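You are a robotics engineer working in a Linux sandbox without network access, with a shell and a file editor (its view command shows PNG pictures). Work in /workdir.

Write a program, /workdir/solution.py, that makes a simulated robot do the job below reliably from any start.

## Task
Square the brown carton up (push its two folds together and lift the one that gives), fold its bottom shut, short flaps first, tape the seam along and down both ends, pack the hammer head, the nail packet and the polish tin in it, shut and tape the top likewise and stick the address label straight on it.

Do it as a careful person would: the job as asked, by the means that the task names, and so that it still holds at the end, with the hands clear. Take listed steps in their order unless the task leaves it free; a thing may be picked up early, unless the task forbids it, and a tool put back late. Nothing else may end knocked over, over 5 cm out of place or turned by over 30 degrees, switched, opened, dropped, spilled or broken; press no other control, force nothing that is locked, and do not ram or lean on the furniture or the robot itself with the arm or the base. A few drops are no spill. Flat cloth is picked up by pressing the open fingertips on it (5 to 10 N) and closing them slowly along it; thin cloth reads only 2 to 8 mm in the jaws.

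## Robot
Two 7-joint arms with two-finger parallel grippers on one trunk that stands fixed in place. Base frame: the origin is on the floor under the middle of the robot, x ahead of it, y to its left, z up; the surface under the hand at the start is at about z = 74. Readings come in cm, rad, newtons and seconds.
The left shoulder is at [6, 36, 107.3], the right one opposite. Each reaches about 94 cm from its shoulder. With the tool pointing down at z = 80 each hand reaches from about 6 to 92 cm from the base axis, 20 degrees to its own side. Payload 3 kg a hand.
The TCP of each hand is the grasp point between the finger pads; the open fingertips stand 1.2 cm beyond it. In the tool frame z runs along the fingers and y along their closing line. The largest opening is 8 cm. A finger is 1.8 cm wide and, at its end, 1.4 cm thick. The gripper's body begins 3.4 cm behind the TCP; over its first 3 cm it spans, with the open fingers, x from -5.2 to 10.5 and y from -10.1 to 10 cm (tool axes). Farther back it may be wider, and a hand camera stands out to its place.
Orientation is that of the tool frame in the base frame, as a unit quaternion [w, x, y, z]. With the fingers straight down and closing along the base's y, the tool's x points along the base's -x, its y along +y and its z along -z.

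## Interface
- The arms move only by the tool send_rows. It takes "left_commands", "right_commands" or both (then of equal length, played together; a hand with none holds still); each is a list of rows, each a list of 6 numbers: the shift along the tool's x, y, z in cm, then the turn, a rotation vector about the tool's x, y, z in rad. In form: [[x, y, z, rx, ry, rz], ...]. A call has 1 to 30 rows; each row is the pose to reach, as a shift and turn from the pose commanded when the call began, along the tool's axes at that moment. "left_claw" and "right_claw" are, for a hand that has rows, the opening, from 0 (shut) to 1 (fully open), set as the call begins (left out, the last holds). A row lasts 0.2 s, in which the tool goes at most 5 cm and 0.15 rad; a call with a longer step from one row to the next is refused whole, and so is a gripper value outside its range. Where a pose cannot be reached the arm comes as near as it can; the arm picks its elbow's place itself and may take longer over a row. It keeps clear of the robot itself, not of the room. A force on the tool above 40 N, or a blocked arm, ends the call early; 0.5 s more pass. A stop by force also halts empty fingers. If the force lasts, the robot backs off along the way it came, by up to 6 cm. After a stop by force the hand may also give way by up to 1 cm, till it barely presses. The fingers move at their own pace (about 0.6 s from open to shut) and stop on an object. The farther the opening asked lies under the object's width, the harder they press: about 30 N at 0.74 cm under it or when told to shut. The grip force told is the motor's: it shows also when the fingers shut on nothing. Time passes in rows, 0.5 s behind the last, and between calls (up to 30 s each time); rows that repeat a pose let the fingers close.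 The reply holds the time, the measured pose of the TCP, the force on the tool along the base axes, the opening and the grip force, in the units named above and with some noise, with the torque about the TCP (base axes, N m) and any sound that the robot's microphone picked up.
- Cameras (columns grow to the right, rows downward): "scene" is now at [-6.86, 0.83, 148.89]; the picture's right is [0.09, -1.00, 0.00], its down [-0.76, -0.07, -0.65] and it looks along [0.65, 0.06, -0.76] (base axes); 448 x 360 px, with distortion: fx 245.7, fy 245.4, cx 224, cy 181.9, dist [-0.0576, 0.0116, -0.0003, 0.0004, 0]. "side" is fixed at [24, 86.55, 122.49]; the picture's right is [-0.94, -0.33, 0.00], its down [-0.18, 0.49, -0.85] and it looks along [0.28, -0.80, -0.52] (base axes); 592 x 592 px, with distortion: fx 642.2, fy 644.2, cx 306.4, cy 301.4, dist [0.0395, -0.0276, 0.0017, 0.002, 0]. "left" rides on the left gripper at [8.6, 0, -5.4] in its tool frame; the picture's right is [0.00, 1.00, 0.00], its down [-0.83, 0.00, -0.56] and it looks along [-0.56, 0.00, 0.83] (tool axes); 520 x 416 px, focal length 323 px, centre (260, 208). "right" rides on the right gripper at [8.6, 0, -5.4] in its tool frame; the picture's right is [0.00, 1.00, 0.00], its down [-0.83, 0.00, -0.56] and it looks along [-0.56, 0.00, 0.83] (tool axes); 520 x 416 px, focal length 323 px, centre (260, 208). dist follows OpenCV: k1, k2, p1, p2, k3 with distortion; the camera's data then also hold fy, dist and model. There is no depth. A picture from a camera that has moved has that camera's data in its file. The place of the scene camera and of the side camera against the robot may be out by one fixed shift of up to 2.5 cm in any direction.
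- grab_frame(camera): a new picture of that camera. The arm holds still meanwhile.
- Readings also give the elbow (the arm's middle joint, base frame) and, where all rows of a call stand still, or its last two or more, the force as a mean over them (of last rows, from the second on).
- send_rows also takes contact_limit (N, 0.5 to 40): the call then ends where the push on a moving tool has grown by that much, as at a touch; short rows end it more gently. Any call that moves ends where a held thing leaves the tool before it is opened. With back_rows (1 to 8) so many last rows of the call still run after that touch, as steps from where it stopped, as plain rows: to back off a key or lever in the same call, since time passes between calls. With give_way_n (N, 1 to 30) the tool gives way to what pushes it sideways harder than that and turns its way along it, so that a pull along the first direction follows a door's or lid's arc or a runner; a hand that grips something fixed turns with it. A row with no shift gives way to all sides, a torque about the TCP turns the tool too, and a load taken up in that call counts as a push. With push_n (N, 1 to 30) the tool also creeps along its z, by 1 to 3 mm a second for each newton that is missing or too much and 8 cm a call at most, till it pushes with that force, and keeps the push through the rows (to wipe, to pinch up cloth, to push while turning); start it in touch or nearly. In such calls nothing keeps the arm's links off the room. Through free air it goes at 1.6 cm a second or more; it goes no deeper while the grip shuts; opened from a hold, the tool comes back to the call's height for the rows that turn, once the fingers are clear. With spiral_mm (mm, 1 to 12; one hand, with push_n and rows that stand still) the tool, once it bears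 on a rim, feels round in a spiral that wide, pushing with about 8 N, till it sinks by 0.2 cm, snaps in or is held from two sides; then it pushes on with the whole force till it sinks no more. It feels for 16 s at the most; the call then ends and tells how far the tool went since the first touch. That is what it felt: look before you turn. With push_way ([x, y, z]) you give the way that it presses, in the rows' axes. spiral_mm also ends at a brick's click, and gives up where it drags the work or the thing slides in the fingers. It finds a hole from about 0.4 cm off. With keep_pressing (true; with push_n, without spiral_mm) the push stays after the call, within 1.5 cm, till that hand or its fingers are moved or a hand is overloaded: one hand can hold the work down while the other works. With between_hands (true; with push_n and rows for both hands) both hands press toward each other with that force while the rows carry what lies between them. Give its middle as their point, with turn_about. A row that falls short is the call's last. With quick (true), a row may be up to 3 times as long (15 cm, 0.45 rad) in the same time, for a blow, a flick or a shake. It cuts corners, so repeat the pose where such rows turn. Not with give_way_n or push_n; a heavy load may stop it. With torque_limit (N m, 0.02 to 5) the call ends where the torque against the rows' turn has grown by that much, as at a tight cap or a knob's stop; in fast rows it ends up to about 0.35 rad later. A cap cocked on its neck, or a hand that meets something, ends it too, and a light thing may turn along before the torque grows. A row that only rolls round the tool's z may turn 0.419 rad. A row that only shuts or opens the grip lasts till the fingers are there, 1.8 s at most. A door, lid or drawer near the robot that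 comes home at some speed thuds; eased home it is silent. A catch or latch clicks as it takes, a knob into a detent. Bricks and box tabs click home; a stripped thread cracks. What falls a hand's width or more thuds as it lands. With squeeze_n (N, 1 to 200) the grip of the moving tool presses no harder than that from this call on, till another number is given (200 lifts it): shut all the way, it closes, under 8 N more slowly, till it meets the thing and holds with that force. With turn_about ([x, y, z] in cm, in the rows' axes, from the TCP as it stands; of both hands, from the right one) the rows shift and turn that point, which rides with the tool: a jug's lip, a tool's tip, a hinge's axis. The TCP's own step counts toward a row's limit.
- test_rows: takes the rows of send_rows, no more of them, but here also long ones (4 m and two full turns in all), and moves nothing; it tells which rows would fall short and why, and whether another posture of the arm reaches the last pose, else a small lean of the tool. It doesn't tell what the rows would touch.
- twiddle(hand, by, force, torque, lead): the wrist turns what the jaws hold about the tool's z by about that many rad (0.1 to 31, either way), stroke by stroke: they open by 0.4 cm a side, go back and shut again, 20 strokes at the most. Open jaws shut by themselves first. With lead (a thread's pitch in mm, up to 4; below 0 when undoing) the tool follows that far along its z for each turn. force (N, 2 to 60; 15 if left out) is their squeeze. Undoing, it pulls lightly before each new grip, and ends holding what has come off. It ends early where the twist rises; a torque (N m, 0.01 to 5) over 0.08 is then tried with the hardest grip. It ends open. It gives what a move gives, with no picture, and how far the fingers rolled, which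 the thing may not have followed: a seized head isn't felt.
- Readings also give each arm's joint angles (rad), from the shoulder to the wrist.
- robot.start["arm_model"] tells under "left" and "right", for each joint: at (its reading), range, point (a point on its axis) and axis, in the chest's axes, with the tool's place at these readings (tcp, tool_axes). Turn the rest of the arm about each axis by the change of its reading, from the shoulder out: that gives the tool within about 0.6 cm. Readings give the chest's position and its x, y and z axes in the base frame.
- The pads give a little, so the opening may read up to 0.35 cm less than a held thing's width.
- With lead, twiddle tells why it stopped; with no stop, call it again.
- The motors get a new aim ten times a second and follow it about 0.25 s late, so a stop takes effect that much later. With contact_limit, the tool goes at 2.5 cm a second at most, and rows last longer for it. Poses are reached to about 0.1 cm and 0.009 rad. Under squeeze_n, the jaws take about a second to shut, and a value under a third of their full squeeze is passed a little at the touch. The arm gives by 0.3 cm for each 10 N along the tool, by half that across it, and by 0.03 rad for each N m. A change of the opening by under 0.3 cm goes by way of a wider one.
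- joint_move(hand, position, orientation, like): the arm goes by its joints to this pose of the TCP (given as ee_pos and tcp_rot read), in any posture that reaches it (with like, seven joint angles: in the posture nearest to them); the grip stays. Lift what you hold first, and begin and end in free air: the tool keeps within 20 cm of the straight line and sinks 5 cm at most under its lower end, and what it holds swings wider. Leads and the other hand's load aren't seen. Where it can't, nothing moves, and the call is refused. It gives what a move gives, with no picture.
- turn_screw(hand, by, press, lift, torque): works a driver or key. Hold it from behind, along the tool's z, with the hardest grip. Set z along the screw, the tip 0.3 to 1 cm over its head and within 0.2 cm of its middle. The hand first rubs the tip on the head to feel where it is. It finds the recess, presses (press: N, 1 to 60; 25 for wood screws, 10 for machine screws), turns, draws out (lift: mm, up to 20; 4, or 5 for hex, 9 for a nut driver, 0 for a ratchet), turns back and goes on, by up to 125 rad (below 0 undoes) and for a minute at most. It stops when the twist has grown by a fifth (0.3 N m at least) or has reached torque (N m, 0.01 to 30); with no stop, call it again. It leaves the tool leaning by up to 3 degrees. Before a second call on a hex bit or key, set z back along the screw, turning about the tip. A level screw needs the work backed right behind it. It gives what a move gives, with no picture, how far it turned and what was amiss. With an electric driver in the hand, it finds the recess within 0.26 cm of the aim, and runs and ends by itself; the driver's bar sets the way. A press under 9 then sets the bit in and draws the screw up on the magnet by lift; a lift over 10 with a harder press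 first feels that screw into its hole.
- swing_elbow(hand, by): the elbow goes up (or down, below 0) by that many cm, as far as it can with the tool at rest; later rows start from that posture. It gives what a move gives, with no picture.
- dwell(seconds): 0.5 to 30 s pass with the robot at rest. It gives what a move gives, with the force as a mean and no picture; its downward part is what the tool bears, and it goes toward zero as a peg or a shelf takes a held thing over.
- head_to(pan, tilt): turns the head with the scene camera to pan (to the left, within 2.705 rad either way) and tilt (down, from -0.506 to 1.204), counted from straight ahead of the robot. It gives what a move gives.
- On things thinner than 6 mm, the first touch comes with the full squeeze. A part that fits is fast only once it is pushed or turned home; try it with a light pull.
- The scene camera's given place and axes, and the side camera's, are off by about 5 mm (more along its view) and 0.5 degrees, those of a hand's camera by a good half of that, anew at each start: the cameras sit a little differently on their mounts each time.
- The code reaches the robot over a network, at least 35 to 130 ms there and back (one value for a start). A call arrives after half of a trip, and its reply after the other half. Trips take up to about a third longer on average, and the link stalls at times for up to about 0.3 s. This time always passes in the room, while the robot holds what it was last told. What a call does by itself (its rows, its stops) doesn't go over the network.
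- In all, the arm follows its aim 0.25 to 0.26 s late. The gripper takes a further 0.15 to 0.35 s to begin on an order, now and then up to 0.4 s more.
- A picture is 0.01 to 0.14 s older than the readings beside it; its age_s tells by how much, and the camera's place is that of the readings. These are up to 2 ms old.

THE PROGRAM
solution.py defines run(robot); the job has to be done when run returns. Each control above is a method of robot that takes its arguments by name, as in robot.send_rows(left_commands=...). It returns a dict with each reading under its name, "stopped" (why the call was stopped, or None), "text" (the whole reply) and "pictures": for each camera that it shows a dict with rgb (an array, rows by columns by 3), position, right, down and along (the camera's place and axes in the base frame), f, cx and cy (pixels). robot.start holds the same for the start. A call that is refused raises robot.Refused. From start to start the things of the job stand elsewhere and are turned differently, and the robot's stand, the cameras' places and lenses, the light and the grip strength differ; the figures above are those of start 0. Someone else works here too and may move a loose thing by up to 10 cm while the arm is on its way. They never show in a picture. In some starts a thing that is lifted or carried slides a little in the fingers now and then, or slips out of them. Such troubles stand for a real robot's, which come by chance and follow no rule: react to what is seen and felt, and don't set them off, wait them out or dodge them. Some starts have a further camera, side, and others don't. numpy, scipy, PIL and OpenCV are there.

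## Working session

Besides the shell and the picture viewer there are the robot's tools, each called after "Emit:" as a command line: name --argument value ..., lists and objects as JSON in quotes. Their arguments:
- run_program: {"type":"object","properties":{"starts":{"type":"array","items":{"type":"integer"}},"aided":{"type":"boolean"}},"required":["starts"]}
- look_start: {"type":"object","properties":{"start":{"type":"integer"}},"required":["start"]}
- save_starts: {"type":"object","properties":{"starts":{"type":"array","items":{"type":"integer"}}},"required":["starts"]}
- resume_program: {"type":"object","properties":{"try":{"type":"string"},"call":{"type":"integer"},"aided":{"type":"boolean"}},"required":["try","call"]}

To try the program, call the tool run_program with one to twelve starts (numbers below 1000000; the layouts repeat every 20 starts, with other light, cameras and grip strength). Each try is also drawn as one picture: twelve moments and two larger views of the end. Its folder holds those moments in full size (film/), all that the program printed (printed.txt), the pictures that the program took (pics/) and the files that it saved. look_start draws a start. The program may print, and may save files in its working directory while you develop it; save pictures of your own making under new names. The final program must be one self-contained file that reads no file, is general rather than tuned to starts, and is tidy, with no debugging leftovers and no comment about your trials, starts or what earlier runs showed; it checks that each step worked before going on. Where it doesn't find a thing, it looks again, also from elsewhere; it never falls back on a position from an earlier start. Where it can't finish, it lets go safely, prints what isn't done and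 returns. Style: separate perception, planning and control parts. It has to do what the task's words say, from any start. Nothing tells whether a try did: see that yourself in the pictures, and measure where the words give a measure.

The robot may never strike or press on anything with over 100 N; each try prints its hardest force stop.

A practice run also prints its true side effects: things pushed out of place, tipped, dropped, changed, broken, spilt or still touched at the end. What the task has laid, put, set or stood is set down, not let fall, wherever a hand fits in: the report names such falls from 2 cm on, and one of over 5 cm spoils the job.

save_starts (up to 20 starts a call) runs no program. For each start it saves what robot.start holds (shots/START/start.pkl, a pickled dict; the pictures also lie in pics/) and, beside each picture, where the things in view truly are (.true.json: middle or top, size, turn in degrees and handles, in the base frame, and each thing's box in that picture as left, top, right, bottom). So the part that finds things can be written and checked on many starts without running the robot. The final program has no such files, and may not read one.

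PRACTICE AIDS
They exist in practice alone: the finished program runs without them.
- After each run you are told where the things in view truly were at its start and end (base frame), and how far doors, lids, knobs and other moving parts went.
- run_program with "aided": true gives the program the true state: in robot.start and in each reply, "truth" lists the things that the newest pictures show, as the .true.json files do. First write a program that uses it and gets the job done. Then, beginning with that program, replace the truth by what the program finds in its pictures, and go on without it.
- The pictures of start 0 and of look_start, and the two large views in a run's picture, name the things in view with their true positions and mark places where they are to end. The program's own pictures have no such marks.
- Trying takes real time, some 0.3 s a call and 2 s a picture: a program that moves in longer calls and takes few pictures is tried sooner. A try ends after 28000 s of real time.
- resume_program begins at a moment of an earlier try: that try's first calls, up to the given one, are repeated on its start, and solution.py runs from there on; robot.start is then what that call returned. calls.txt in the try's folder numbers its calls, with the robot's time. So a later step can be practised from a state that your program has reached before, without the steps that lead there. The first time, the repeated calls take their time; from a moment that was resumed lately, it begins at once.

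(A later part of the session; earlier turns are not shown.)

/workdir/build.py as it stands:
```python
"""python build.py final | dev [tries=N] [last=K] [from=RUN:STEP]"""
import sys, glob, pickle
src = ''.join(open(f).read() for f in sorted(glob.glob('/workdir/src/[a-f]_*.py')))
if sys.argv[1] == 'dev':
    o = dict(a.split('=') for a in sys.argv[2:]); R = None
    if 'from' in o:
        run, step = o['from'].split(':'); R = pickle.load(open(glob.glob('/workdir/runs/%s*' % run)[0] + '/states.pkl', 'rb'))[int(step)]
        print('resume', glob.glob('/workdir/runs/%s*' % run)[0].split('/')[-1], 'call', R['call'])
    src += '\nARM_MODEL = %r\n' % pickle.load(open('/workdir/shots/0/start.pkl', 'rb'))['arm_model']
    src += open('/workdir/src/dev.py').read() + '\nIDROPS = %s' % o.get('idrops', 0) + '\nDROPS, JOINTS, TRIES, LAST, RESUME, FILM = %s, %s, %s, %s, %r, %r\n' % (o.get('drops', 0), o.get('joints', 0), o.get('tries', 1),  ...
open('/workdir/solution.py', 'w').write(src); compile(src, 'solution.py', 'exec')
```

Emit:
resume_program --try "097_start313" --call 331

```text
start 313: the program ran to its end; ended at 933 s after 0 calls; force stops 1, the hardest at 40 N; side effects: order carton back top is still touched; order gun is still touched; picture: runs/102_start313/film.png
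truly, at the start (base frame, cm): brown carton middle [43.8, 7.4, 74.2], turned -115.0 degrees; hammer head middle [30.0, 27.4, 75.5], turned 92.0 degrees; brown carton inside top [40.2, 9.0, 81.3], turned -115.0 degrees; nail packet middle [33.5, 43.0, 75.4], turned -155.0 degrees; polish tin middle [26.4, -21.0, 75.6], turned -164.0 degrees; address label middle [46.4, 30.7, 81.5], turned -84.0 degrees; label feeder middle [50.2, 31.2, 77.7], turned -84.0 degrees; brown carton back wall middle [37.9, -5.3, 75.1], turned to 178.0 degrees (shut 90.0, open 0.0); brown carton back top flap middle [45.3, -8.7, 75.1], turned to 0.0 degrees (shut 90.0, open 0.0); brown carton back bottom flap middle [30.5, -1.9, 75.1], turned to 0.0 degrees (shut 90.0, open 0.0); brown carton right bottom flap middle [29.6, -4.8, 74.4], turned to -0.0 degrees (shut 90.0, open 0.0); brown carton front top flap middle [51.1, 3.9, 74.2], turned to 0.0 degrees (shut 90.0, open 0.0); brown carton left wall middle [45.0, 10.1, 74.8], turned to 2.0 degrees (shut 90.0, open 0.0); brown carton left top flap middle [52.0, 6.8, 74.8], turned to 0.0 degrees (shut 90.0, open 0.0); brown carton front bottom flap middle [36.4, 10.8, 74.2], turned to 0.0 degrees (shut 90.0, open 0.0); brown carton left bottom flap middle [38.0, 13.4, 74.8], turned to 0.0 degrees (shut 90.0, open 0.0)
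truly, at the end (base frame, cm): brown carton middle [46.3, 2.2, 78.7], turned -166.0 degrees; address label middle [46.4, 30.7, 81.5], turned -84.0 degrees; brown carton back top flap middle [43.1, 12.5, 83.3], turned to 90.3 degrees (shut 90.0, open 0.0); brown carton back wall middle [42.3, 16.0, 78.7], turned to 92.5 degrees (shut 90.0, open 0.0); red tape gun middle [30.3, 5.9, 98.3], turned 13.0 degrees; brown carton left top flap middle [50.8, 10.5, 82.9], turned to 90.0 degrees (shut 90.0, open 0.0); brown carton right top flap middle [37.8, 7.6, 82.9], turned to 90.0 degrees (shut 90.0, open 0.0); brown carton front top flap middle [45.5, 5.7, 83.3], turned to 90.3 degrees (shut 90.0, open 0.0); brown carton left wall middle [54.2, 11.5, 78.7], turned to 87.5 degrees (shut 90.0, open 0.0); brown carton right wall middle [34.4, 6.6, 78.7], turned to 87.5 degrees (shut 90.0, open 0.0); label feeder middle [50.2, 31.2, 77.7], turned -84.0 degrees; leaflet middle [77.1, -5.7, 87.3], turned -93.0 degrees
truly, parts that move: brown carton back wall turns from 90 (shut) to 0 (open) degrees: 178 at the start, 92.5 to 178 on the way, 92.5 at the end; brown carton back top flap turns from 90 (shut) to 0 (open) degrees: 0 at the start, 0 to 90.3 on the way, 90.3 at the end; brown carton back bottom flap turns from 90 (shut) to 0 (open) degrees: 0 at the start, 0 to 0 on the way, 0 at the end; brown carton right bottom flap turns from 90 (shut) to 0 (open) degrees: -0 at the start, -0 to -0 on the way, -0 at the end; brown carton front top flap turns from 90 (shut) to 0 (open) degrees: 0 at the start, 0 to 90.3 on the way, 90.3 at the end; brown carton left wall turns from 90 (shut) to 0 (open) degrees: 2 at the start, 2 to 87.5 on the way, 87.5 at the end; brown carton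 left top flap turns from 90 (shut) to 0 (open) degrees: 0 at the start, 0 to 90 on the way, 90 at the end; brown carton front bottom flap turns from 90 (shut) to 0 (open) degrees: 0 at the start, 0 to 0 on the way, 0 at the end
time_s: 933.5
left_ee_pos: [43.26, 14.94, 84.82]
left_ft_force: [-4.0, -0.7, 16.5]
left_still pressing with: 17
left_grip_width: 6.45
left_joint angles: [-0.346, 0.213, 0.609, 2.663, 1.838, 0.792, 0.307]
right_ee_pos: [26.3, 5.67, 99.84]
right_ft_force: [0.5, 0.1, 1.1]
right_ft_torque: [0.11, -0.5, 0.0]
right_grip_width: 2.18
right_grasp_force: 39.2
right_joint angles: [-0.719, 1.511, 1.461, 2.929, 0.093, -0.576, 0.67]
right_elbow: [35.53, -50.48, 108.33]
right hand out of reach, approached as far as the arm can: row 1 (row 1: joint 6 at its end (1 is at the shoulder); short by 1.1 cm and 0.0 rad)
right joints allow a turn about the tool's z of: [1.571, -4.712]
stops so far: 1, the hardest at 40 N
```

```bash
cd /workdir && grep -h -B1 " swin " runs/098*/log.txt | grep -v "^--" | sed 's/ T[0-9.]* w[0-9.]*//g' | cut -c1-200
```

```text
124 s6 send   L[-6.8 0.6 17.6] F[-1.3 -0.9 16.3] R[-6. -32.5 29.1] F[-0.3 -0.9 -4.2] q[-0.2 -0.6 0.5 2.8 0.4 0.7 -0.1] e[-4.9 -30.4 137.5]  
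125 s6 swin   L[-6.8 0.6 17.6] F[-1.3 -1.7 16.1] R[-6. -32.5 29.1] F[0.1 -0.5 -4. ] q[-0. -0.6 0.4 2.8 0.3 0.7 -0.1] e[-4.4 -32.6 137.9]  ['right hand out of reach, approached as far as the arm can: r
312 s13 send   L[-7.2 -0. 10.7] F[-0.9 0.2 16.5] R[-8. -32.1 22.4] F[0.6 -0.3 -4.3] q[-0. -0.4 0.4 2.8 0.3 0.4 -0. ] e[ 1.1 -32.6 139.4]  
313 s13 swin   L[-7.2 -0. 10.7] F[-1.5 -0.2 15.7] R[-8. -32.1 22.4] F[-0.2 -0.2 -3.5] q[-0. -0.4 0.4 2.8 0.3 0.4 -0. ] e[ 1.1 -32.6 139.4]  ['right hand out of reach, approached as far as the arm can:
140 s6 send   L[-6.6 0.8 17.6] F[-3.3 -0.8 16.9] R[-9.5 -37.1 29.2] F[-0.4 0. -4.2] q[-0.3 -0.7 0.5 2.8 0.5 0.8 -0.3] e[-5.7 -27.4 136.6]  
141 s6 swin   L[-6.6 0.8 17.6] F[-2.5 -1.1 16.9] R[-9.5 -37.  29.2] F[-0.2 0.3 -4.7] q[0. -0.6 0.1 2.8 0.1 0.7 -0.1] e[-5.4 -35.2 138.1]  ['right hand out of reach, approached as far as the arm can: r
329 s13 send   L[-7.2 -0.2 10.7] F[-1.3 2.8 16.7] R[-10.3 -36.8 22.5] F[0.4 0.2 -3.1] q[-1.9 0.9 2.  2.8 -1.1 0.9 0.8] e[ 5.2 -59.5 130.4]  
330 s13 swin   L[-7.1 -0.1 10.7] F[0.6 4.3 18.2] R[-10.3 -36.9 22.6] F[-0.4 -0.9 -3.2] q[-2.6 0.5 2.7 2.9 -0.4 0.5 0.3] e[ 1.5 -42.9 139.2]  ['right hand out of reach, approached as far as the arm can
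137 s6 send   L[-6.9 0.8 17.6] F[-0.6 0.4 16.6] R[-7.9 -36.4 29.3] F[-0.7 0.1 -4. ] q[-0.6 -0.8 0.8 2.8 0.7 0.9 -0.5] e[-5.8 -21.2 134. ]  
138 s6 swin   L[-6.9 0.8 17.6] F[-1.2 0.5 15.9] R[-7.8 -36.4 29.2] F[0.2 -0.5 -4.9] q[-0.2 -0.6 0.4 2.8 0.3 0.7 -0.2] e[-5.2 -31.1 137.6]  ['right hand out of reach, approached as far as the arm can: 
305 s13 send   L[-7.1 0. 10.7] F[-0.1 -0.5 17.1] R[-10.9 -35.5 22.4] F[-0.  0.5 -3.6] q[0.3 -0.4 -0.2 2.9 -0.2 0.4 0.1] e[ 1.2 -39.4 139.3]  
306 s13 swin   L[-7.1 0. 10.7] F[-0.6 -0.1 16.8] R[-10.9 -35.5 22.4] F[-0.2 -0.8 -4. ] q[0.3 -0.4 -0.2 2.9 -0.2 0.4 0.1] e[ 1.2 -39.4 139.3]  ['right hand out of reach, approached as far as the arm ca
124 s6 send   L[-7.1 0.9 17.6] F[-1.3 0.3 16.8] R[-5.7 -32.3 29.2] F[-0.1 0. -4.1] q[-0.2 -0.6 0.5 2.8 0.4 0.7 -0.1] e[-4.8 -30.1 137.6]  
125 s6 swin   L[-7.1 0.9 17.6] F[-1.3 -0.5 15.2] R[-5.7 -32.3 29.3] F[-0.2 -0.3 -4.8] q[-0. -0.6 0.4 2.8 0.3 0.7 -0. ] e[-4. -32.7 138.3]  ['right hand out of reach, approached as far as the arm can: 
292 s13 send   L[-7.1 0.2 10.7] F[-4.7 0.5 15. ] R[-8.4 -31.5 22.5] F[-0.5 -0.5 -4. ] q[0. -0.4 0.3 2.8 0.2 0.4 0. ] e[ 1.4 -33.5 139.7]  
293 s13 swin   L[-7.1 0.2 10.7] F[-4.7 0.1 15.7] R[-8.4 -31.5 22.5] F[0.2 0.4 -4.5] q[0. -0.4 0.3 2.8 0.2 0.4 0. ] e[ 1.4 -33.5 139.7]  ['right hand out of reach, approached as far as the arm can: row
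142 s6 send   L[-6.7 0.7 17.6] F[-2.3 0. 17.2] R[-8.9 -37.  29.1] F[0.1 -0.4 -3.8] q[-0.7 -0.9 0.9 2.8 0.8 0.9 -0.6] e[-6. -17.9 131.7]  
143 s6 swin   L[-6.7 0.7 17.6] F[-2.5 0.6 16.3] R[-8.9 -37.  29. ] F[-0.1 -0.4 -4.4] q[0. -0.6 0.2 2.8 0.1 0.7 -0.1] e[-4.8 -35. 138.2]  ['right hand out of reach, approached as far as the arm can: ro
318 s13 send   L[-7.2 -0.1 10.7] F[-2.2 -0.3 15.1] R[-10.1 -37.  22.4] F[0.6 -0.1 -2.8] q[-1.9 0.9 2.  2.8 -1.1 0.9 0.8] e[ 5.6 -59.1 130.5]  
319 s13 swin   L[-7.2 -0.1 10.7] F[-0.6 -0.6 12.4] R[-10.1 -37.  22.4] F[-0.1 -0.8 -3.3] q[-2.6 0.4 2.7 2.9 -0.4 0.5 0.3] e[ 2. -42.9 138.7]  ['right hand out of reach, approached as far as the arm ca
143 s6 send   L[-6.9 0.5 17.6] F[-0.7 -0.4 15.6] R[-7.2 -37.4 29.3] F[0.5 0.7 -4.4] q[-0.6 -0.8 0.8 2.8 0.8 0.9 -0.6] e[-5.8 -20.2 133. ]  
144 s6 swin   L[-6.9 0.5 17.6] F[0.1 -0.1 16.3] R[-7.2 -37.5 29.3] F[-0.6 -2. -4.5] q[-0.1 -0.6 0.3 2.8 0.3 0.7 -0.2] e[-5.1 -31.8 137.7]  ['right hand out of reach, approached as far as the arm can: 
314 s13 send   L[-6.9 -0.1 10.7] F[-0.5 -0.2 17. ] R[-11.1 -36.7 22.4] F[-0.4 0. -3.4] q[-1.9 0.9 2.  2.8 -1.1 0.9 0.8] e[ 5. -59.3 130. ]  
315 s13 swin   L[-6.9 -0.2 10.7] F[-1.4 -0.5 20.1] R[-11. -36.6 22.5] F[0.5 -0. -4. ] q[-2.5 0.5 2.5 2.9 -0.5 0.5 0.4] e[ 1.8 -44.8 138.4]  ['right hand out of reach, approached as far as the arm can:
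```

```bash
cd /workdir; ls; wc -l src/*.py; cat solution.py | head -20; python build.py final; wc solution.py; cp solution.py bak/solution_098pre.py
```

```text
bak
build.py
dev
pics
runs
shots
solution.py
src
start0
tmp
   162 src/a_geometry.py
   200 src/b_models.py
   408 src/c_perception.py
   576 src/d_planning.py
   122 src/dev.py
   175 src/e_control.py
   802 src/f_job.py
  2445 total
def run(robot):
    for l in robot.start['text'].split('\n'):
        if not l.startswith(('chest', 'head', 'left_tcp', 'right_tcp', 'left_grasp', 'left_elbow', 'left_ft_t')): print(l[:200])
  2323  13839 118204 solution.py
```

```bash
cd /workdir; cat src/e_*.py
```

```text
# ======================================================================================================
# Control
# ======================================================================================================

class Trouble(Exception):
    """A step did not go as planned."""


class Short(Trouble):
    """An arm could not reach a pose."""


class Hands:
    """Moves the two hands along lists of poses and keeps track of what they were last told."""

    ROWS_PER_CALL = 30
    STIFFNESS = 33.0        # N for each cm that a hand gives
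    TWIST = 0.03            # rad that it gives for each N m

    def __init__(self, robot):
        self.robot = robot
        self.reading = robot.start
        self.aim = {hand: self.pose(hand) for hand in SIDE}

    def pose(self, hand):
        w, x, y, z = self.reading[hand + '_tcp_rot']
        return vec(*self.reading[hand + '_ee_pos']), Rotation.from_quat([x, y, z, w]).as_matrix()

    def force(self, hand):
        return vec(*self.reading[hand + '_ft_force'])

    def torque(self, hand):
        return vec(*self.reading[hand + '_ft_torque'])

    def load(self, *hands):
        return max(np.linalg.norm(self.force(hand)) for hand in hands)

    def width(self, hand):
        return self.reading[hand + '_grip_width']

    def heard(self, sound):
        return any(sound in line for line in self.reading['text'].splitlines() if line.startswith('heard'))

    def view(self, hand):
        return View.of(hand, self.robot.grab_frame(camera=hand)['pictures'][hand])

    def wait(self, seconds):
        self._order('dwell', seconds=seconds)

    def unloaded_pose(self, hand):
        """The measured pose less what the hand gives under its load."""
        position, axes = self.pose(hand)
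        if self.load(hand) < 2.5:
            return position, axes
        twist = Rotation.from_rotvec(-self.TWIST * self.torque(hand)).as_matrix()
        return position - self.force(hand) / self.STIFFNESS, twist @ axes

    def move(self, frame=BASE, step=4.5, swing=0.14, hold=1, opening=None, limits=None, **ways):
        """Move hands together through their poses (left=[...], right=[...]), given in a frame.

        step (cm) and swing (rad) bound a row, hold rows end the move, opening (cm) is set as it begins and limits go
        to send_rows. Returns whether a contact limit ended the move; any other stop raises Trouble.
        """
        limits, corrected = limits or {}, False
        ways = {hand: [frame.pose(pose) for pose in way] for hand, way in ways.items()}
        claws = {} if opening is None else {hand + '_claw': float(np.clip(opening / FULL_OPENING, 0, 1)) for hand in ways}
        while True:
            paths = self._paths(ways, step, swing, hold)
            part = {hand: path[:self.ROWS_PER_CALL] for hand, path in paths.items()}
            rows = {hand + '_commands': self._rows(hand, poses) for hand, poses in part.items()}
            self._order('send_rows', **rows, **claws, **limits)
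            stopped = self.reading['stopped']
            strayed = [hand for hand, poses in part.items() if not self._arrive(hand, poses[-1], limits.get('push_way'))]
            if stopped and 'contact_limit' in limits and 'as much as was asked' in self.reading['text']:
                return True
            if stopped:
                raise Trouble(f'a move was stopped ({stopped})')
            if strayed and (limits or corrected):
                raise Short('an arm fell short')
            if not strayed and len(paths[next(iter(paths))]) <= self.ROWS_PER_CALL:
                return False
            ways, corrected = {hand: path[self.ROWS_PER_CALL:] or path[-1:] for hand, path in paths.items()}, bool(strayed)

    def go(self, hand, *poses, **options):
        return self.move(**options, **{hand: poses})

    def shift(self, hand, *offsets, frame=BASE, **options):
        """Move one hand by offsets from its aim, along a frame's axes."""
        return self.go(hand, *[shifted(self.aim[hand], frame.axes @ offset) for offset in offsets], **options)

    def travel(self, height, frame=BASE, opening=None, hold=1, **goals):
        """Bring hands to their goals by way of a height (base frame). Arms that get stuck try again in a better posture."""
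        def ways():
            return {hand: travel_way(hand, self.aim[hand], frame.pose(goal), height) for hand, goal in goals.items()}

        try:
            self.move(opening=opening, hold=hold, **ways())
        except Short:
            in_free_air = min(self.aim[hand][0][2] for hand in goals) > height - 4
            for hand, way in ways().items():
                if in_free_air:
                    self.go_by_joints(hand, way[-2])
                else:
                    self.raise_elbow(hand)
            self.move(hold=hold, **ways())

    def grip(self, hand, opening, rows=5):
        self.go(hand, opening=opening, hold=rows)

    def touch(self, hand, pose, force, frame=BASE, step=0.4):
        """Move toward a pose until the hand meets something; returns whether it did."""
        return self.go(hand, pose, frame=frame, step=step, limits={'contact_limit': force})

    def bear_down(self, hand, force):
        """Lower a hand onto something hard until it presses with about a force; returns whether it met anything."""
        met = self.touch(hand, shifted(self.aim[hand], -3 * EZ), 2.5, step=0.25)
        for _ in range(2 * met):
            self.shift(hand, (self.force(hand)[2] - force) / self.STIFFNESS * EZ, step=0.1, hold=3)
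        return met

    def push(self, force, way=-EZ, frame=BASE, keep=False, hold=5, step=0.6, swing=0.05, **ways):
        """Go through poses, or stand, while pressing with a force; way is along the frame's axes."""
        limits = {'push_n': force, 'push_way': (self.aim[next(iter(ways))][1].T @ frame.axes @ way).tolist()}
        self.move(frame, step, swing, hold, limits={**limits, 'keep_pressing': True} if keep else limits, **ways)

    def go_by_joints(self, hand, pose):
        """Take an arm through free air to a pose in an easy posture, if it can get there."""
        x, y, z, w = Rotation.from_matrix(pose[1]).as_quat().tolist()
        with contextlib.suppress(Trouble):
            self._order('joint_move', hand=hand, position=pose[0].tolist(), orientation=[w, x, y, z], like=Arm.EASY.tolist())
        self.aim[hand] = self.pose(hand)

    def unwind(self, hand):
        """Bring an arm that stands in free air back to an easy posture if it has wound itself up."""
        if np.abs(vec(*self.reading[hand + '_joint angles'])[[2, 4]]).max() > 0.5:
            self.go_by_joints(hand, self.aim[hand])

    def raise_elbow(self, hand):
        self._order('swing_elbow', hand=hand, by=30)

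    def _order(self, control, **arguments):
        try:
            self.reading = getattr(self.robot, control)(**arguments)
        except self.robot.Refused as refusal:
            raise Trouble(f'a move was refused ({refusal})') from refusal

    def _paths(self, ways, step, swing, hold):
        paths = {hand: [] for hand in ways}
        last = {hand: self.aim[hand] for hand in ways}
        for k in range(max(len(way) for way in ways.values())):
            goal = {hand: way[k] if k < len(way) else last[hand] for hand, way in ways.items()}
            count = max(steps_needed(last[hand], goal[hand], step, swing) for hand in ways)
            for hand in ways:
                paths[hand] += [between(last[hand], goal[hand], share) for share in np.linspace(0, 1, count + 1)[1:]]
            last = goal
        return {hand: path + [last[hand]] * hold for hand, path in paths.items()}

    def _rows(self, hand, poses):
        position, axes = self.aim[hand]
        return [(axes.T @ (p - position)).tolist() + rotation_between(axes, r).tolist() for p, r in poses]

    def _arrive(self, hand, goal, push_way):
        """Bring the aim up to date after a call, so that it does not drift; returns whether the hand came to its goal."""
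        position, axes = self.unloaded_pose(hand)
        if push_way is not None:
            way = self.aim[hand][1] @ push_way
            goal = shifted(goal, way * (way @ (position - goal[0])))
        load = self.load(hand)
        arrived = (np.linalg.norm(position - goal[0]) < 0.9 + 0.03 * load
                   and np.linalg.norm(rotation_between(axes, goal[1])) < 0.06 + 0.003 * load)
        trust = 1.0 if self.reading['stopped'] or not arrived else 0.4 * (load < 2.5)
        self.aim[hand] = between(goal, (position, axes), trust)
        return arrived
```

```bash
cd /workdir; sed -n 1,420p src/f_job.py
```

```text
# ======================================================================================================
# The job
# ======================================================================================================

TRIES_PER_STEP = 6


def check(condition, complaint):
    if not condition:
        raise Trouble(complaint)


class Job:
    """The steps of the job, each of which looks first, acts and then checks its result."""

    def __init__(self, robot):
        self.hands = Hands(robot)
        self.first_views = [View.of(hand, picture) for hand, picture in robot.start['pictures'].items() if hand in SIDE]
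        self.arms = {hand: Arm(robot.start['arm_model'][hand], vec(*robot.start['chest position'])) for hand in SIDE}
        self.cameras = self.table = self.site = self.carton = None
        self.expected = None    # the state that the carton is being brought into
        self.pinning = False    # whether the left hand is holding the flaps down
        self.places = {}        # the frame of each thing that lies on the table
        self.held = None        # the hand that carries something, that thing and the pose for putting it back
        self.seat = Seat()
        self.cut = False        # whether the tape for the present seam has been laid and cut
        self.rests = {}         # where each thing lay that was taken up and is not back yet
        self.label_on = 'feeder'

    def steps(self):
        return [('find the things', self.survey),
                ('square the carton up', self.square_up),
                ('stand the carton on its top', self.stand_up),
                ('fold the short bottom flaps', self.fold_short_flaps),
                ('turn the seam into reach', self.spin),
                ('shut and tape the bottom', self.shut_and_tape),
                ('turn the carton upright', self.overturn),
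                ('spread the long top flaps', self.splay),
                *[(f'pack the {item.name}', lambda item=item: self.pack(item)) for item in ITEMS],
                ('fold the short top flaps', self.fold_short_flaps),
                ('shut and tape the top', self.shut_and_tape),
                ('stick the label on', self.label)]

    # ---- looking

    @property
    def height(self):
        """The height at which the hands pass over the carton and the small things."""
        tops = [np.vstack(carton.bulk)[:, 2].max() for carton in (self.carton, self.expected) if carton]
        return max([TABLE_HEIGHT + FEEDER_TOP] + tops) + HEADROOM

    @property
    def free_arms(self):
        return {hand: arm for hand, arm in self.arms.items() if hand == 'right' or not self.pinning}

    def view(self, hand):
        return self.cameras.develop(self.hands.view(hand))

    def parts(self, *leaving_out):
        """The parts of all that is on the table or will be put back on it, but for some things."""
        names = {thing.name for thing in leaving_out}
        parts = [part for thing, place in (*self.places.items(), *self.rests.items())
                 if thing.name not in names for part in place.place(thing.bulk)]
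        return parts + (self.carton.bulk if self.carton and FLAT not in leaving_out else [])

    def obstacles(self, *leaving_out, also=()):
        return Obstacles([*self.parts(*leaving_out), *PEDESTALS, *also])

    def point_cameras(self, frame, poses):
        """Bring the hands that are free as near to their poses as they can get, each on its own side; returns those hands."""
        poses = {hand: pose for hand, pose in poses.items() if hand in self.free_arms}
        for hand, pose in poses.items():
            if SIDE[hand] * (self.hands.aim[hand][0] - frame.origin)[1] < -12:
                self.hands.travel(self.height, frame, **{hand: pose})
        with contextlib.suppress(Short):
            self.hands.travel(self.height, frame, FULL_OPENING, hold=3, **poses)
        return list(poses)

    def photograph(self, viewpoints):
        middle = Frame(vec(0, 6, TABLE_HEIGHT))
        return [self.hands.view(hand) for numbers in viewpoints for hand in self.point_cameras(middle, survey_poses(*numbers))]

    def find(self, thing, views, reach=None):
        """Look for a thing in some views, within a reach of its last place or anywhere, and note where it is."""
        allowed = on_table(self.table) & (within(self.places[thing], reach) if reach else True)
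        if thing in ITEMS:      # the floor is as grey as they may be
            views = [over_table(view, self.table, TABLE_HEIGHT) for view in views]
        arguments = (views, TABLE_HEIGHT, self.parts(thing), allowed)
        found = (find_feeder(*arguments) if thing is FEEDER else find_flat(*arguments, self.places.get(FLAT)) if thing is FLAT
                 else find_thing(thing, *arguments))
        if found:
            self.places[thing] = found
        return found

    def find_again(self, thing, views):
        """Look for a thing near its last place, and then all over the table."""
        found = self.find(thing, views, 14)
        for viewpoints in (SURVEY, SECOND_SURVEY):
            if not found:
                views = views + [self.cameras.develop(view) for view in self.photograph(viewpoints)]
                found = self.find(thing, views)
        check(found, f'the {thing.name} is not to be seen')
        return found

    def look_out(self):
        """Views from opposite corners of the site, by the hands that are free."""
        hands = self.point_cameras(lookout_frame(self.site), lookout_poses())
        for hand in hands:
            self.hands.unwind(hand)
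        return [self.view(hand) for hand in hands]

    def look_at_carton(self, *alternatives):
        """Find the carton as it should be now, as it was, or in one of some other states; returns the views."""
        guesses, views = [guess for guess in (self.expected, self.carton, *alternatives) if guess], self.look_out()
        known = hand_parts(self.hands.pose('left'), self.hands.width('left')) if self.pinning else ()
        found = find_carton(views, guesses, known)
        if not found:
            views += [self.cameras.develop(view) for view in self.photograph(SURVEY)]
            found = find_carton(views, guesses, known)
        check(found, 'the carton does not look as it should')
        self.carton, self.expected = found, None
        return views

    def sees_inside(self, item):
        """Look down into the carton for an item."""
        pose = self.carton.frame.pose(viewpoint((-3, 0, 33), 0, 20))
        self.make_way('left', pose)
        self.hands.travel(self.height, opening=FULL_OPENING, hold=3, left=pose)
        inside = self.carton.frame.moved(3.5 * EZ)
        return coloured_area([self.view('left')], item.colour, inside, LENGTH / 2 - 1, WIDTH / 2 - 1) > 9

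    def survey(self):
        views, wanted = list(self.first_views), (LEAFLET, FEEDER, GUN, FLAT, TIN, PACKET, HAMMER)
        for viewpoints in (SURVEY, SECOND_SURVEY):
            views += self.photograph(viewpoints)
            self.cameras, self.places = Cameras(views, TABLE_HEIGHT), {}
            developed = [self.cameras.develop(view) for view in views]
            self.table = find_table(developed, TABLE_HEIGHT)
            missing = [thing.name for thing in wanted if not self.find(thing, developed)]
            if not missing:
                break
        check(not missing, 'not found: ' + ', '.join(missing))

    def choose_site(self, work, yaws, movable):
        """Choose the best frame for some work: clear of what must stay put and, if that can be, of movable things and near
        the carton. Returns its room (1 is ample)."""
        near = self.carton.frame if self.carton else self.places[FLAT]
        loose = [Obstacles(self.places[thing].place(thing.bulk)) for thing in movable]

        def cost(frame):
            return 0.005 * frame.gap(near) + 0.1 * sum(thing.clearance(frame.to_base(work.low_space)) < 1.3 for thing in loose)

        self.site, room = work.best_frame(self.arms, Obstacles(self.parts(FLAT, *movable)), self.table, yaws, cost)
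        return room

    # ---- handling loose things

    def make_way(self, hand, goal):
        """Park the other hand if it stands near the way to a goal."""
        other, = set(SIDE) - {hand}
        if not self.pinning and SIDE[hand] * (goal[0] - self.hands.aim[other][0])[1] < 33:
            aside = np.clip(SIDE[other] * goal[0][1] + 34, 54, 68)
            self.hands.travel(self.height, **{other: (vec(44, aside * SIDE[other], TABLE_HEIGHT + 35), upright())})

    def approach(self, thing, plan, height):
        """Bring a hand over a thing until it has seen it stay in place. plan() gives the hand, its pose and maybe more."""
        for _ in range(4):
            planned = plan()
            check(planned, f'no hand gets at the {thing.name}')
            hand, pose, *more = planned
            before = self.places[thing]
            self.make_way(hand, pose)
            over = overlooking(thing, pose, height)
            blind = thing in FALLEN or self.arms[hand].rehearse([BASE], [over])[0][0] < 0
            self.hands.travel(self.height, opening=FULL_OPENING, hold=3, **{hand: shifted(pose, height * EZ) if blind else over})
            if blind:       # one view says little about a fallen gun, and far out the camera cannot be turned down
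                return planned
            period = min(thing.period, 180) if thing in ITEMS else 360
            now = self.find_again(thing, [self.view(hand)]).nearest_turn(before, period)
            if before.gap(now) < 1.2 and abs(now.yaw - before.yaw) < 10 and np.allclose(self.hands.aim[hand][0], over[0], atol=1):
                return hand, now.pose(before.local_pose(pose)), *more
        raise Trouble(f'the {thing.name} does not stay in one place')

    def grasp(self, thing):
        return plan_grasps(thing, [self.places[thing]], self.obstacles(thing), self.free_arms)[0]

    def pick_up(self, thing, height):
        """Grasp a thing on the table, after dragging it to where a hand gets at it if need be; returns that hand."""
        def plan():
            if not self.grasp(thing):
                things = [item for item in ITEMS if item in self.places] if thing in ITEMS else [thing]
                self.clear_away(things, self.site.origin[None], self.carton.bulk)
            return self.grasp(thing)

        hand, pose = self.approach(thing, plan, height)
        self.hands.go(hand, shifted(pose, 4.5 * EZ), opening=grasp_opening(thing))
        check(not self.hands.touch(hand, pose, 6, step=0.6), f'the fingers met something beside the {thing.name}')
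        self.hands.grip(hand, 0)
        check(min(grasp_width(thing), thing.size[2]) - 0.6 < self.hands.width(hand) < grasp_width(thing) + 0.6,
              f'the {thing.name} is not in the fingers')
        self.held = hand, thing, self.rests.setdefault(thing, self.places[thing]).pose(self.places[thing].local_pose(pose))
        return hand

    def set_down(self, hand, pose):
        """Lower what a hand holds until it, or the hand, is borne, and let go."""
        self.hands.touch(hand, shifted(pose, -1.5 * EZ), 3)
        self.hands.grip(hand, self.hands.width(hand) + 1.0, 4)
        self.held = None
        self.hands.shift(hand, 14 * EZ)

    def put_back(self):
        hand, thing, pose = self.held
        self.hands.go(hand, shifted(pose, 18 * EZ), shifted(pose, 2.5 * EZ), hold=3)
        self.set_down(hand, pose)
        self.places[thing] = self.rests[thing]

    def drag(self, thing, plan):
        """Drag a thing under the fingertips; plan() gives the hand, its pose and the shift. Returns a view after it."""
        hands, above = self.hands, 13 if thing in ITEMS else 15
        hand, pose, shift = self.approach(thing, plan, above)
        if thing is GUN:
            self.rests.setdefault(GUN, self.places[GUN])
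        self.make_way(hand, shifted(pose, shift))
        hands.go(hand, shifted(pose, 1.5 * EZ), opening=DRAG_OPENING, hold=3)
        check(hands.bear_down(hand, 10) and hands.pose(hand)[0][2] > pose[0][2] - 1, f'the fingers do not meet the {thing.name}')
        with contextlib.suppress(Trouble):     # the look that follows tells how far the thing came
            hands.shift(hand, shift, step=1.0, hold=2, limits={'contact_limit': 18})
        self.places[thing] = Frame(self.places[thing].origin + (hands.aim[hand][0] - pose[0]) * (1, 1, 0), self.places[thing].yaw)
        with contextlib.suppress(Short):
            hands.go(hand, shifted(hands.aim[hand], 3 * EZ), overlooking(thing, hands.aim[hand], above))
        hands.grip(hand, FULL_OPENING)
        return self.view(hand)

    def clear_away(self, things, space, bulk):
        """Drag things out of a space (points), to where a hand can lift them beside some bulk. Returns whether any needed it."""
        def good(thing, places, spare, *ignored):
            grasps = plan_grasps(thing, places, self.obstacles(FLAT, thing, *ignored, also=bulk), self.free_arms, spare)
            return [grasp and Obstacles(place.place(thing.bulk)).clearance(space) > 1 + 1.5 * spare
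                    for place, grasp in zip(places, grasps)]

        def plan(thing, *ignored):
            place, obstacles = self.places[thing], self.obstacles(thing, *ignored)
            dragging = Dragging(thing, place, obstacles, self.free_arms, *top_points(thing, place, obstacles))
            plans = (dragging.to_where(self.table, lambda places: good(thing, places, spare, *ignored)) for spare in (0.9, 0.3))
            return next(filter(None, plans), None)

        for drags in range(9):
            misplaced = [thing for thing in things if not good(thing, [self.places[thing]], 0)[0]]
            if not misplaced:
                return drags > 0
            thing = max(misplaced, key=lambda thing: self.places[thing].gap(self.site))
            if not plan(thing):
                others = [item for item in ITEMS if item in things and item is not thing]
                past_others = plan(thing, *others)
                check(past_others, f'there is no free place for the {thing.name}')
                body = self.places[thing].to_base(1.5 * cloud(thing.bulk))
                swept = [body + share * past_others[2] for share in np.linspace(0, 1, 9)]
                self.clear_away(others, np.vstack([space, *swept]), bulk)
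            self.find_again(thing, [self.drag(thing, lambda: plan(thing))])
        raise Trouble('the things stay in the way')

    # ---- squaring up

    def lay_out(self):
        """Slide the flat carton to a site with room for opening it, after clearing the way there."""
        work, yaws = squaring_work(), (-15, -10, -5, 0)
        if self.choose_site(work, yaws, ITEMS) < 0.45:
            self.choose_site(work, yaws, (*ITEMS, GUN))
        for _ in range(5):
            flat = self.places[FLAT]
            turn = wrap(self.site.yaw - flat.yaw)
            in_place = flat.gap(self.site) < 0.9 and abs(turn) < 3
            goal = flat if in_place else Frame(self.site.origin, flat.yaw + np.clip(turn, -100, 100))
            way, swept = plan_slide(flat, goal, self.parts(FLAT, *ITEMS), self.parts(FLAT, LEAFLET, FEEDER, GUN), self.table)
            self.clear_away((*ITEMS, GUN), np.vstack([swept, self.site.to_base(work.low_space)]), [])
            if self.find_again(FLAT, self.look_out()).gap(flat) > 1.2:
                continue
            if in_place:
                return
            self.slide(self.places[FLAT], way)
            self.find_again(FLAT, self.look_out())
        raise Trouble('the flat carton did not follow the fingers')

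    def slide(self, flat, way):
        hands = self.hands
        hands.travel(self.height, flat, 2.5, **sliding_poses(way[-1].yaw - flat.yaw, 2.2))
        hands.push(8, left=[], right=[])
        for first in range(0, len(way), 20):
            grip, part = {hand: flat.local_pose(hands.aim[hand]) for hand in SIDE}, way[first:first + 20]
            hands.push(8, step=2.0, swing=0.1, hold=2, **together(*[held_at(frame, grip) for frame in part]))
            flat = self.places[FLAT] = part[-1]

    def break_open(self, flat):
        """Push the flat carton's folds together and lift the right one, which gives."""
        hands = self.hands
        hands.travel(self.height, flat, 4.8, **fold_grip(1.1, 0.8))
        hands.move(flat, step=0.4, **together(fold_grip(1.1), fold_grip(0.5)))
        hands.move(flat, step=0.15, hold=3, **together(fold_grip(-0.3)))
        check(2 < hands.load('left', 'right') < 24, 'the folds are not between the fingers')
        slack = (10 - hands.load('left', 'right')) * FOLD_GIVE
        hands.move(flat, step=0.15, **together(fold_grip(-0.3 - slack)))
        hands.shift('right', 1.2 * EZ, step=0.3)
        hands.move(flat, step=0.1, hold=5, **together(opening_poses(*OPENING[0, :-1], 1.22 + slack)))
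        hands.move(flat, step=0.15, **together(opening_poses(*OPENING[0])))
        self.expected = Carton(flat, (30,))
        hands.move(flat, hold=3, **opening_way(OPENING[:4]))
        check(1.5 < hands.load('left', 'right') < 15, 'the fold did not give')

    def square_up(self):
        """Open the carton and bend its walls past square, since they spring back."""
        hands = self.hands
        if self.carton:
            middle = self.site.to_local(self.carton.frame.origin)[1]
            flat, keys = self.carton.frame.moved(-middle * EY), reopening_keys(self.carton.bends[0], middle)
            hands.travel(self.height, flat, 4.8, **opening_poses(*keys[0, :-1], -1.5))
            hands.move(flat, step=0.3, **together(opening_poses(*keys[0])))
        else:
            self.lay_out()
            flat, keys = self.places[FLAT], OPENING[3:]
            self.break_open(flat)
            del self.places[FLAT]
        self.expected = Carton(flat.moved(LYING_PLACE), (84,))
        hands.move(flat, hold=3, **opening_way(keys))
        hands.wait(25)
        hands.move(flat, hold=3, **opening_way(EASING))
        hands.move(step=0.6, **{hand: [shifted(hands.aim[hand], flat.axes @ by)]
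                                for hand, by in (('left', (0, 5, 3)), ('right', (0, -6, 0)))})
        self.look_at_carton()
        check(72 < self.carton.bends[0] < 105, 'the carton is not square')

    def turn_over(self, grip, middle, result, end, heights, opening):
        """Squeeze the carton at the height of its middle, turn it as grip says at some heights, and set it down at an end."""
        hands, squeeze = self.hands, -0.5
        start, end = self.carton.frame.moved(middle * EZ), end.moved(result.stance.middle * EZ)
        hands.travel(self.height, start, opening, **grip(0, 1.8))
        hands.move(start, step=0.3, hold=3, **together(grip(0, squeeze)))
        check(6 < hands.load('left', 'right') < 25, 'the carton is not between the hands')
        self.expected, frames = result, [start.toward(end, share) for share in np.linspace(0, 1, len(heights))]
        hands.move(step=1.5, swing=0.1, hold=2, **together(*[
            held_at(Frame(vec(*frame.origin[:2], TABLE_HEIGHT + height), frame.yaw), grip(share, squeeze))
            for frame, share, height in zip(frames, np.linspace(0, 1, len(heights)), heights)]))
        hands.move(end.moved(EZ), step=1.5, **together(grip(1, squeeze)))
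        hands.move(end, step=0.4, hold=2, **together(grip(1, squeeze)))
        hands.move(end, step=0.6, **together(grip(1, 1.0), held_at(Frame(5 * EZ), grip(1, 2.5))))
        self.look_at_carton()

    def stand_up(self):
        if self.carton.stance is None:
            shares, end = np.linspace(0, 1, 10), self.site.moved(STANDING_PLACE)
            self.turn_over(standing_grip, FLANK, Carton(end.moved(turn=-90), OPEN, BOTTOM_UP), end,
                           FLANK + 1 + 4.3 * shares + 3 * sin(180 * shares), 4.4)
        check(self.carton.stance is BOTTOM_UP, 'the carton does not stand')

    def overturn(self):
        self.look_at_carton()
        if self.carton.stance is BOTTOM_UP:
            self.turn_over(overturning_grip, BOTTOM_UP.middle, Carton(self.site, OPEN, UPRIGHT), self.site.moved(0.1 * EZ),
                           17.5 - 2.5 * np.linspace(0, 1, 21) ** 3, FULL_OPENING)
        check(self.carton.stance is UPRIGHT, 'the carton is not upright')

    # ---- folding

    def sweep(self, poses, *keys, **options):
        """Move through poses(angle, reach) for some (angle, reach) keys."""
        return self.hands.move(self.carton.frame, step=1.0, hold=2, **options, **together(*[poses(*key) for key in keys]))

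    def fold_short_flaps(self):
        """Bend the short flaps far past level and hold them, so that they stay level when let go."""
        def poses(angle, reach):
            return short_flap_poses(self.carton.stance, angle, reach)

        self.expected = replace(self.carton, bends=self.carton.bends[:2] + (88,))
        self.hands.travel(self.height, self.carton.frame, FULL_OPENING, **poses(-15, 5.5))
        self.sweep(poses, (0, 5), (30, 4.5), (60, 4), (90, 3.3), (110, 3.2), (128, 3.2))
        for angle in range(136, 169, 8):
            self.sweep(poses, (angle, 3.2))
            if self.hands.load('left', 'right') > 12:
                break
        self.hands.wait(15)
        self.sweep(poses, (110, 3), (70, 3), (30, 5))
        self.hands.move(**{hand: [shifted(self.hands.aim[hand], by) for by in ((0, 0, 5), (0, 10 * side, 8))]
                           for hand, side in SIDE.items()})
        self.look_at_carton()
        check(self.carton.bends[2] > 65, 'the short flaps did not stay folded')

    def spin(self):
        """Turn the carton on the table by one of its long flaps."""
        work = seam_work()
        self.choose_site(work, (-5, 0, 5, 10, 15), ITEMS)
        hands, start, end = self.hands, self.carton.frame, self.site.moved(*FOLDING_DRIFT)
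        footprint = cloud([box((-END, END), (-FLANK, FLANK), (1,))])
        swept = [start.toward(end, share).to_base(footprint) for share in np.linspace(0, 1, 9)]
        if self.clear_away(ITEMS, np.vstack([*swept, end.to_base(work.low_space)]), Carton(end, SPREAD, UPRIGHT).bulk):
            self.look_at_carton()
            start = self.carton.frame
        self.make_way('left', start.pose(flap_pinch(10)))
        hands.travel(self.height, start, 4, left=flap_pinch(10))
        check(not hands.touch('left', flap_pinch(5.1), 4, start), 'the fingers met the flap')
        hands.grip('left', 0)
        check(0.1 < hands.width('left') < 1, 'the flap is not in the fingers')
        self.expected = replace(self.carton, frame=end)
        hands.go('left', *[start.toward(end, share).pose(flap_pinch(5.1)) for share in np.linspace(0, 1, 9)], swing=0.08, hold=2)
        hands.grip('left', 3.2, 4)
        self.look_at_carton()
        check(abs(self.carton.frame.yaw - end.yaw) < 10 and self.carton.frame.gap(end) < 3,
              'the carton did not turn with its flap')

    def splay(self):
        """Bend the long flaps outward until they stay level, so that a hand can reach deep into the carton."""
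        self.expected = replace(self.carton, bends=SPREAD)
        self.hands.travel(self.height, self.carton.frame, 4, **splaying_poses(10, 9))
        self.sweep(splaying_poses, (10, 6), (-10, 5.5), (-30, 5), *[(angle, 4.2) for angle in range(-50, -156, -15)])
        self.hands.wait(10)
        self.sweep(splaying_poses, *[(angle, 4.5) for angle in range(-140, -49, 15)], (-40, 9))
        self.look_at_carton()
        check(max(self.carton.bends[:2]) < -70, 'the long flaps did not stay spread')

    def fold_long_flaps(self, *which):
```

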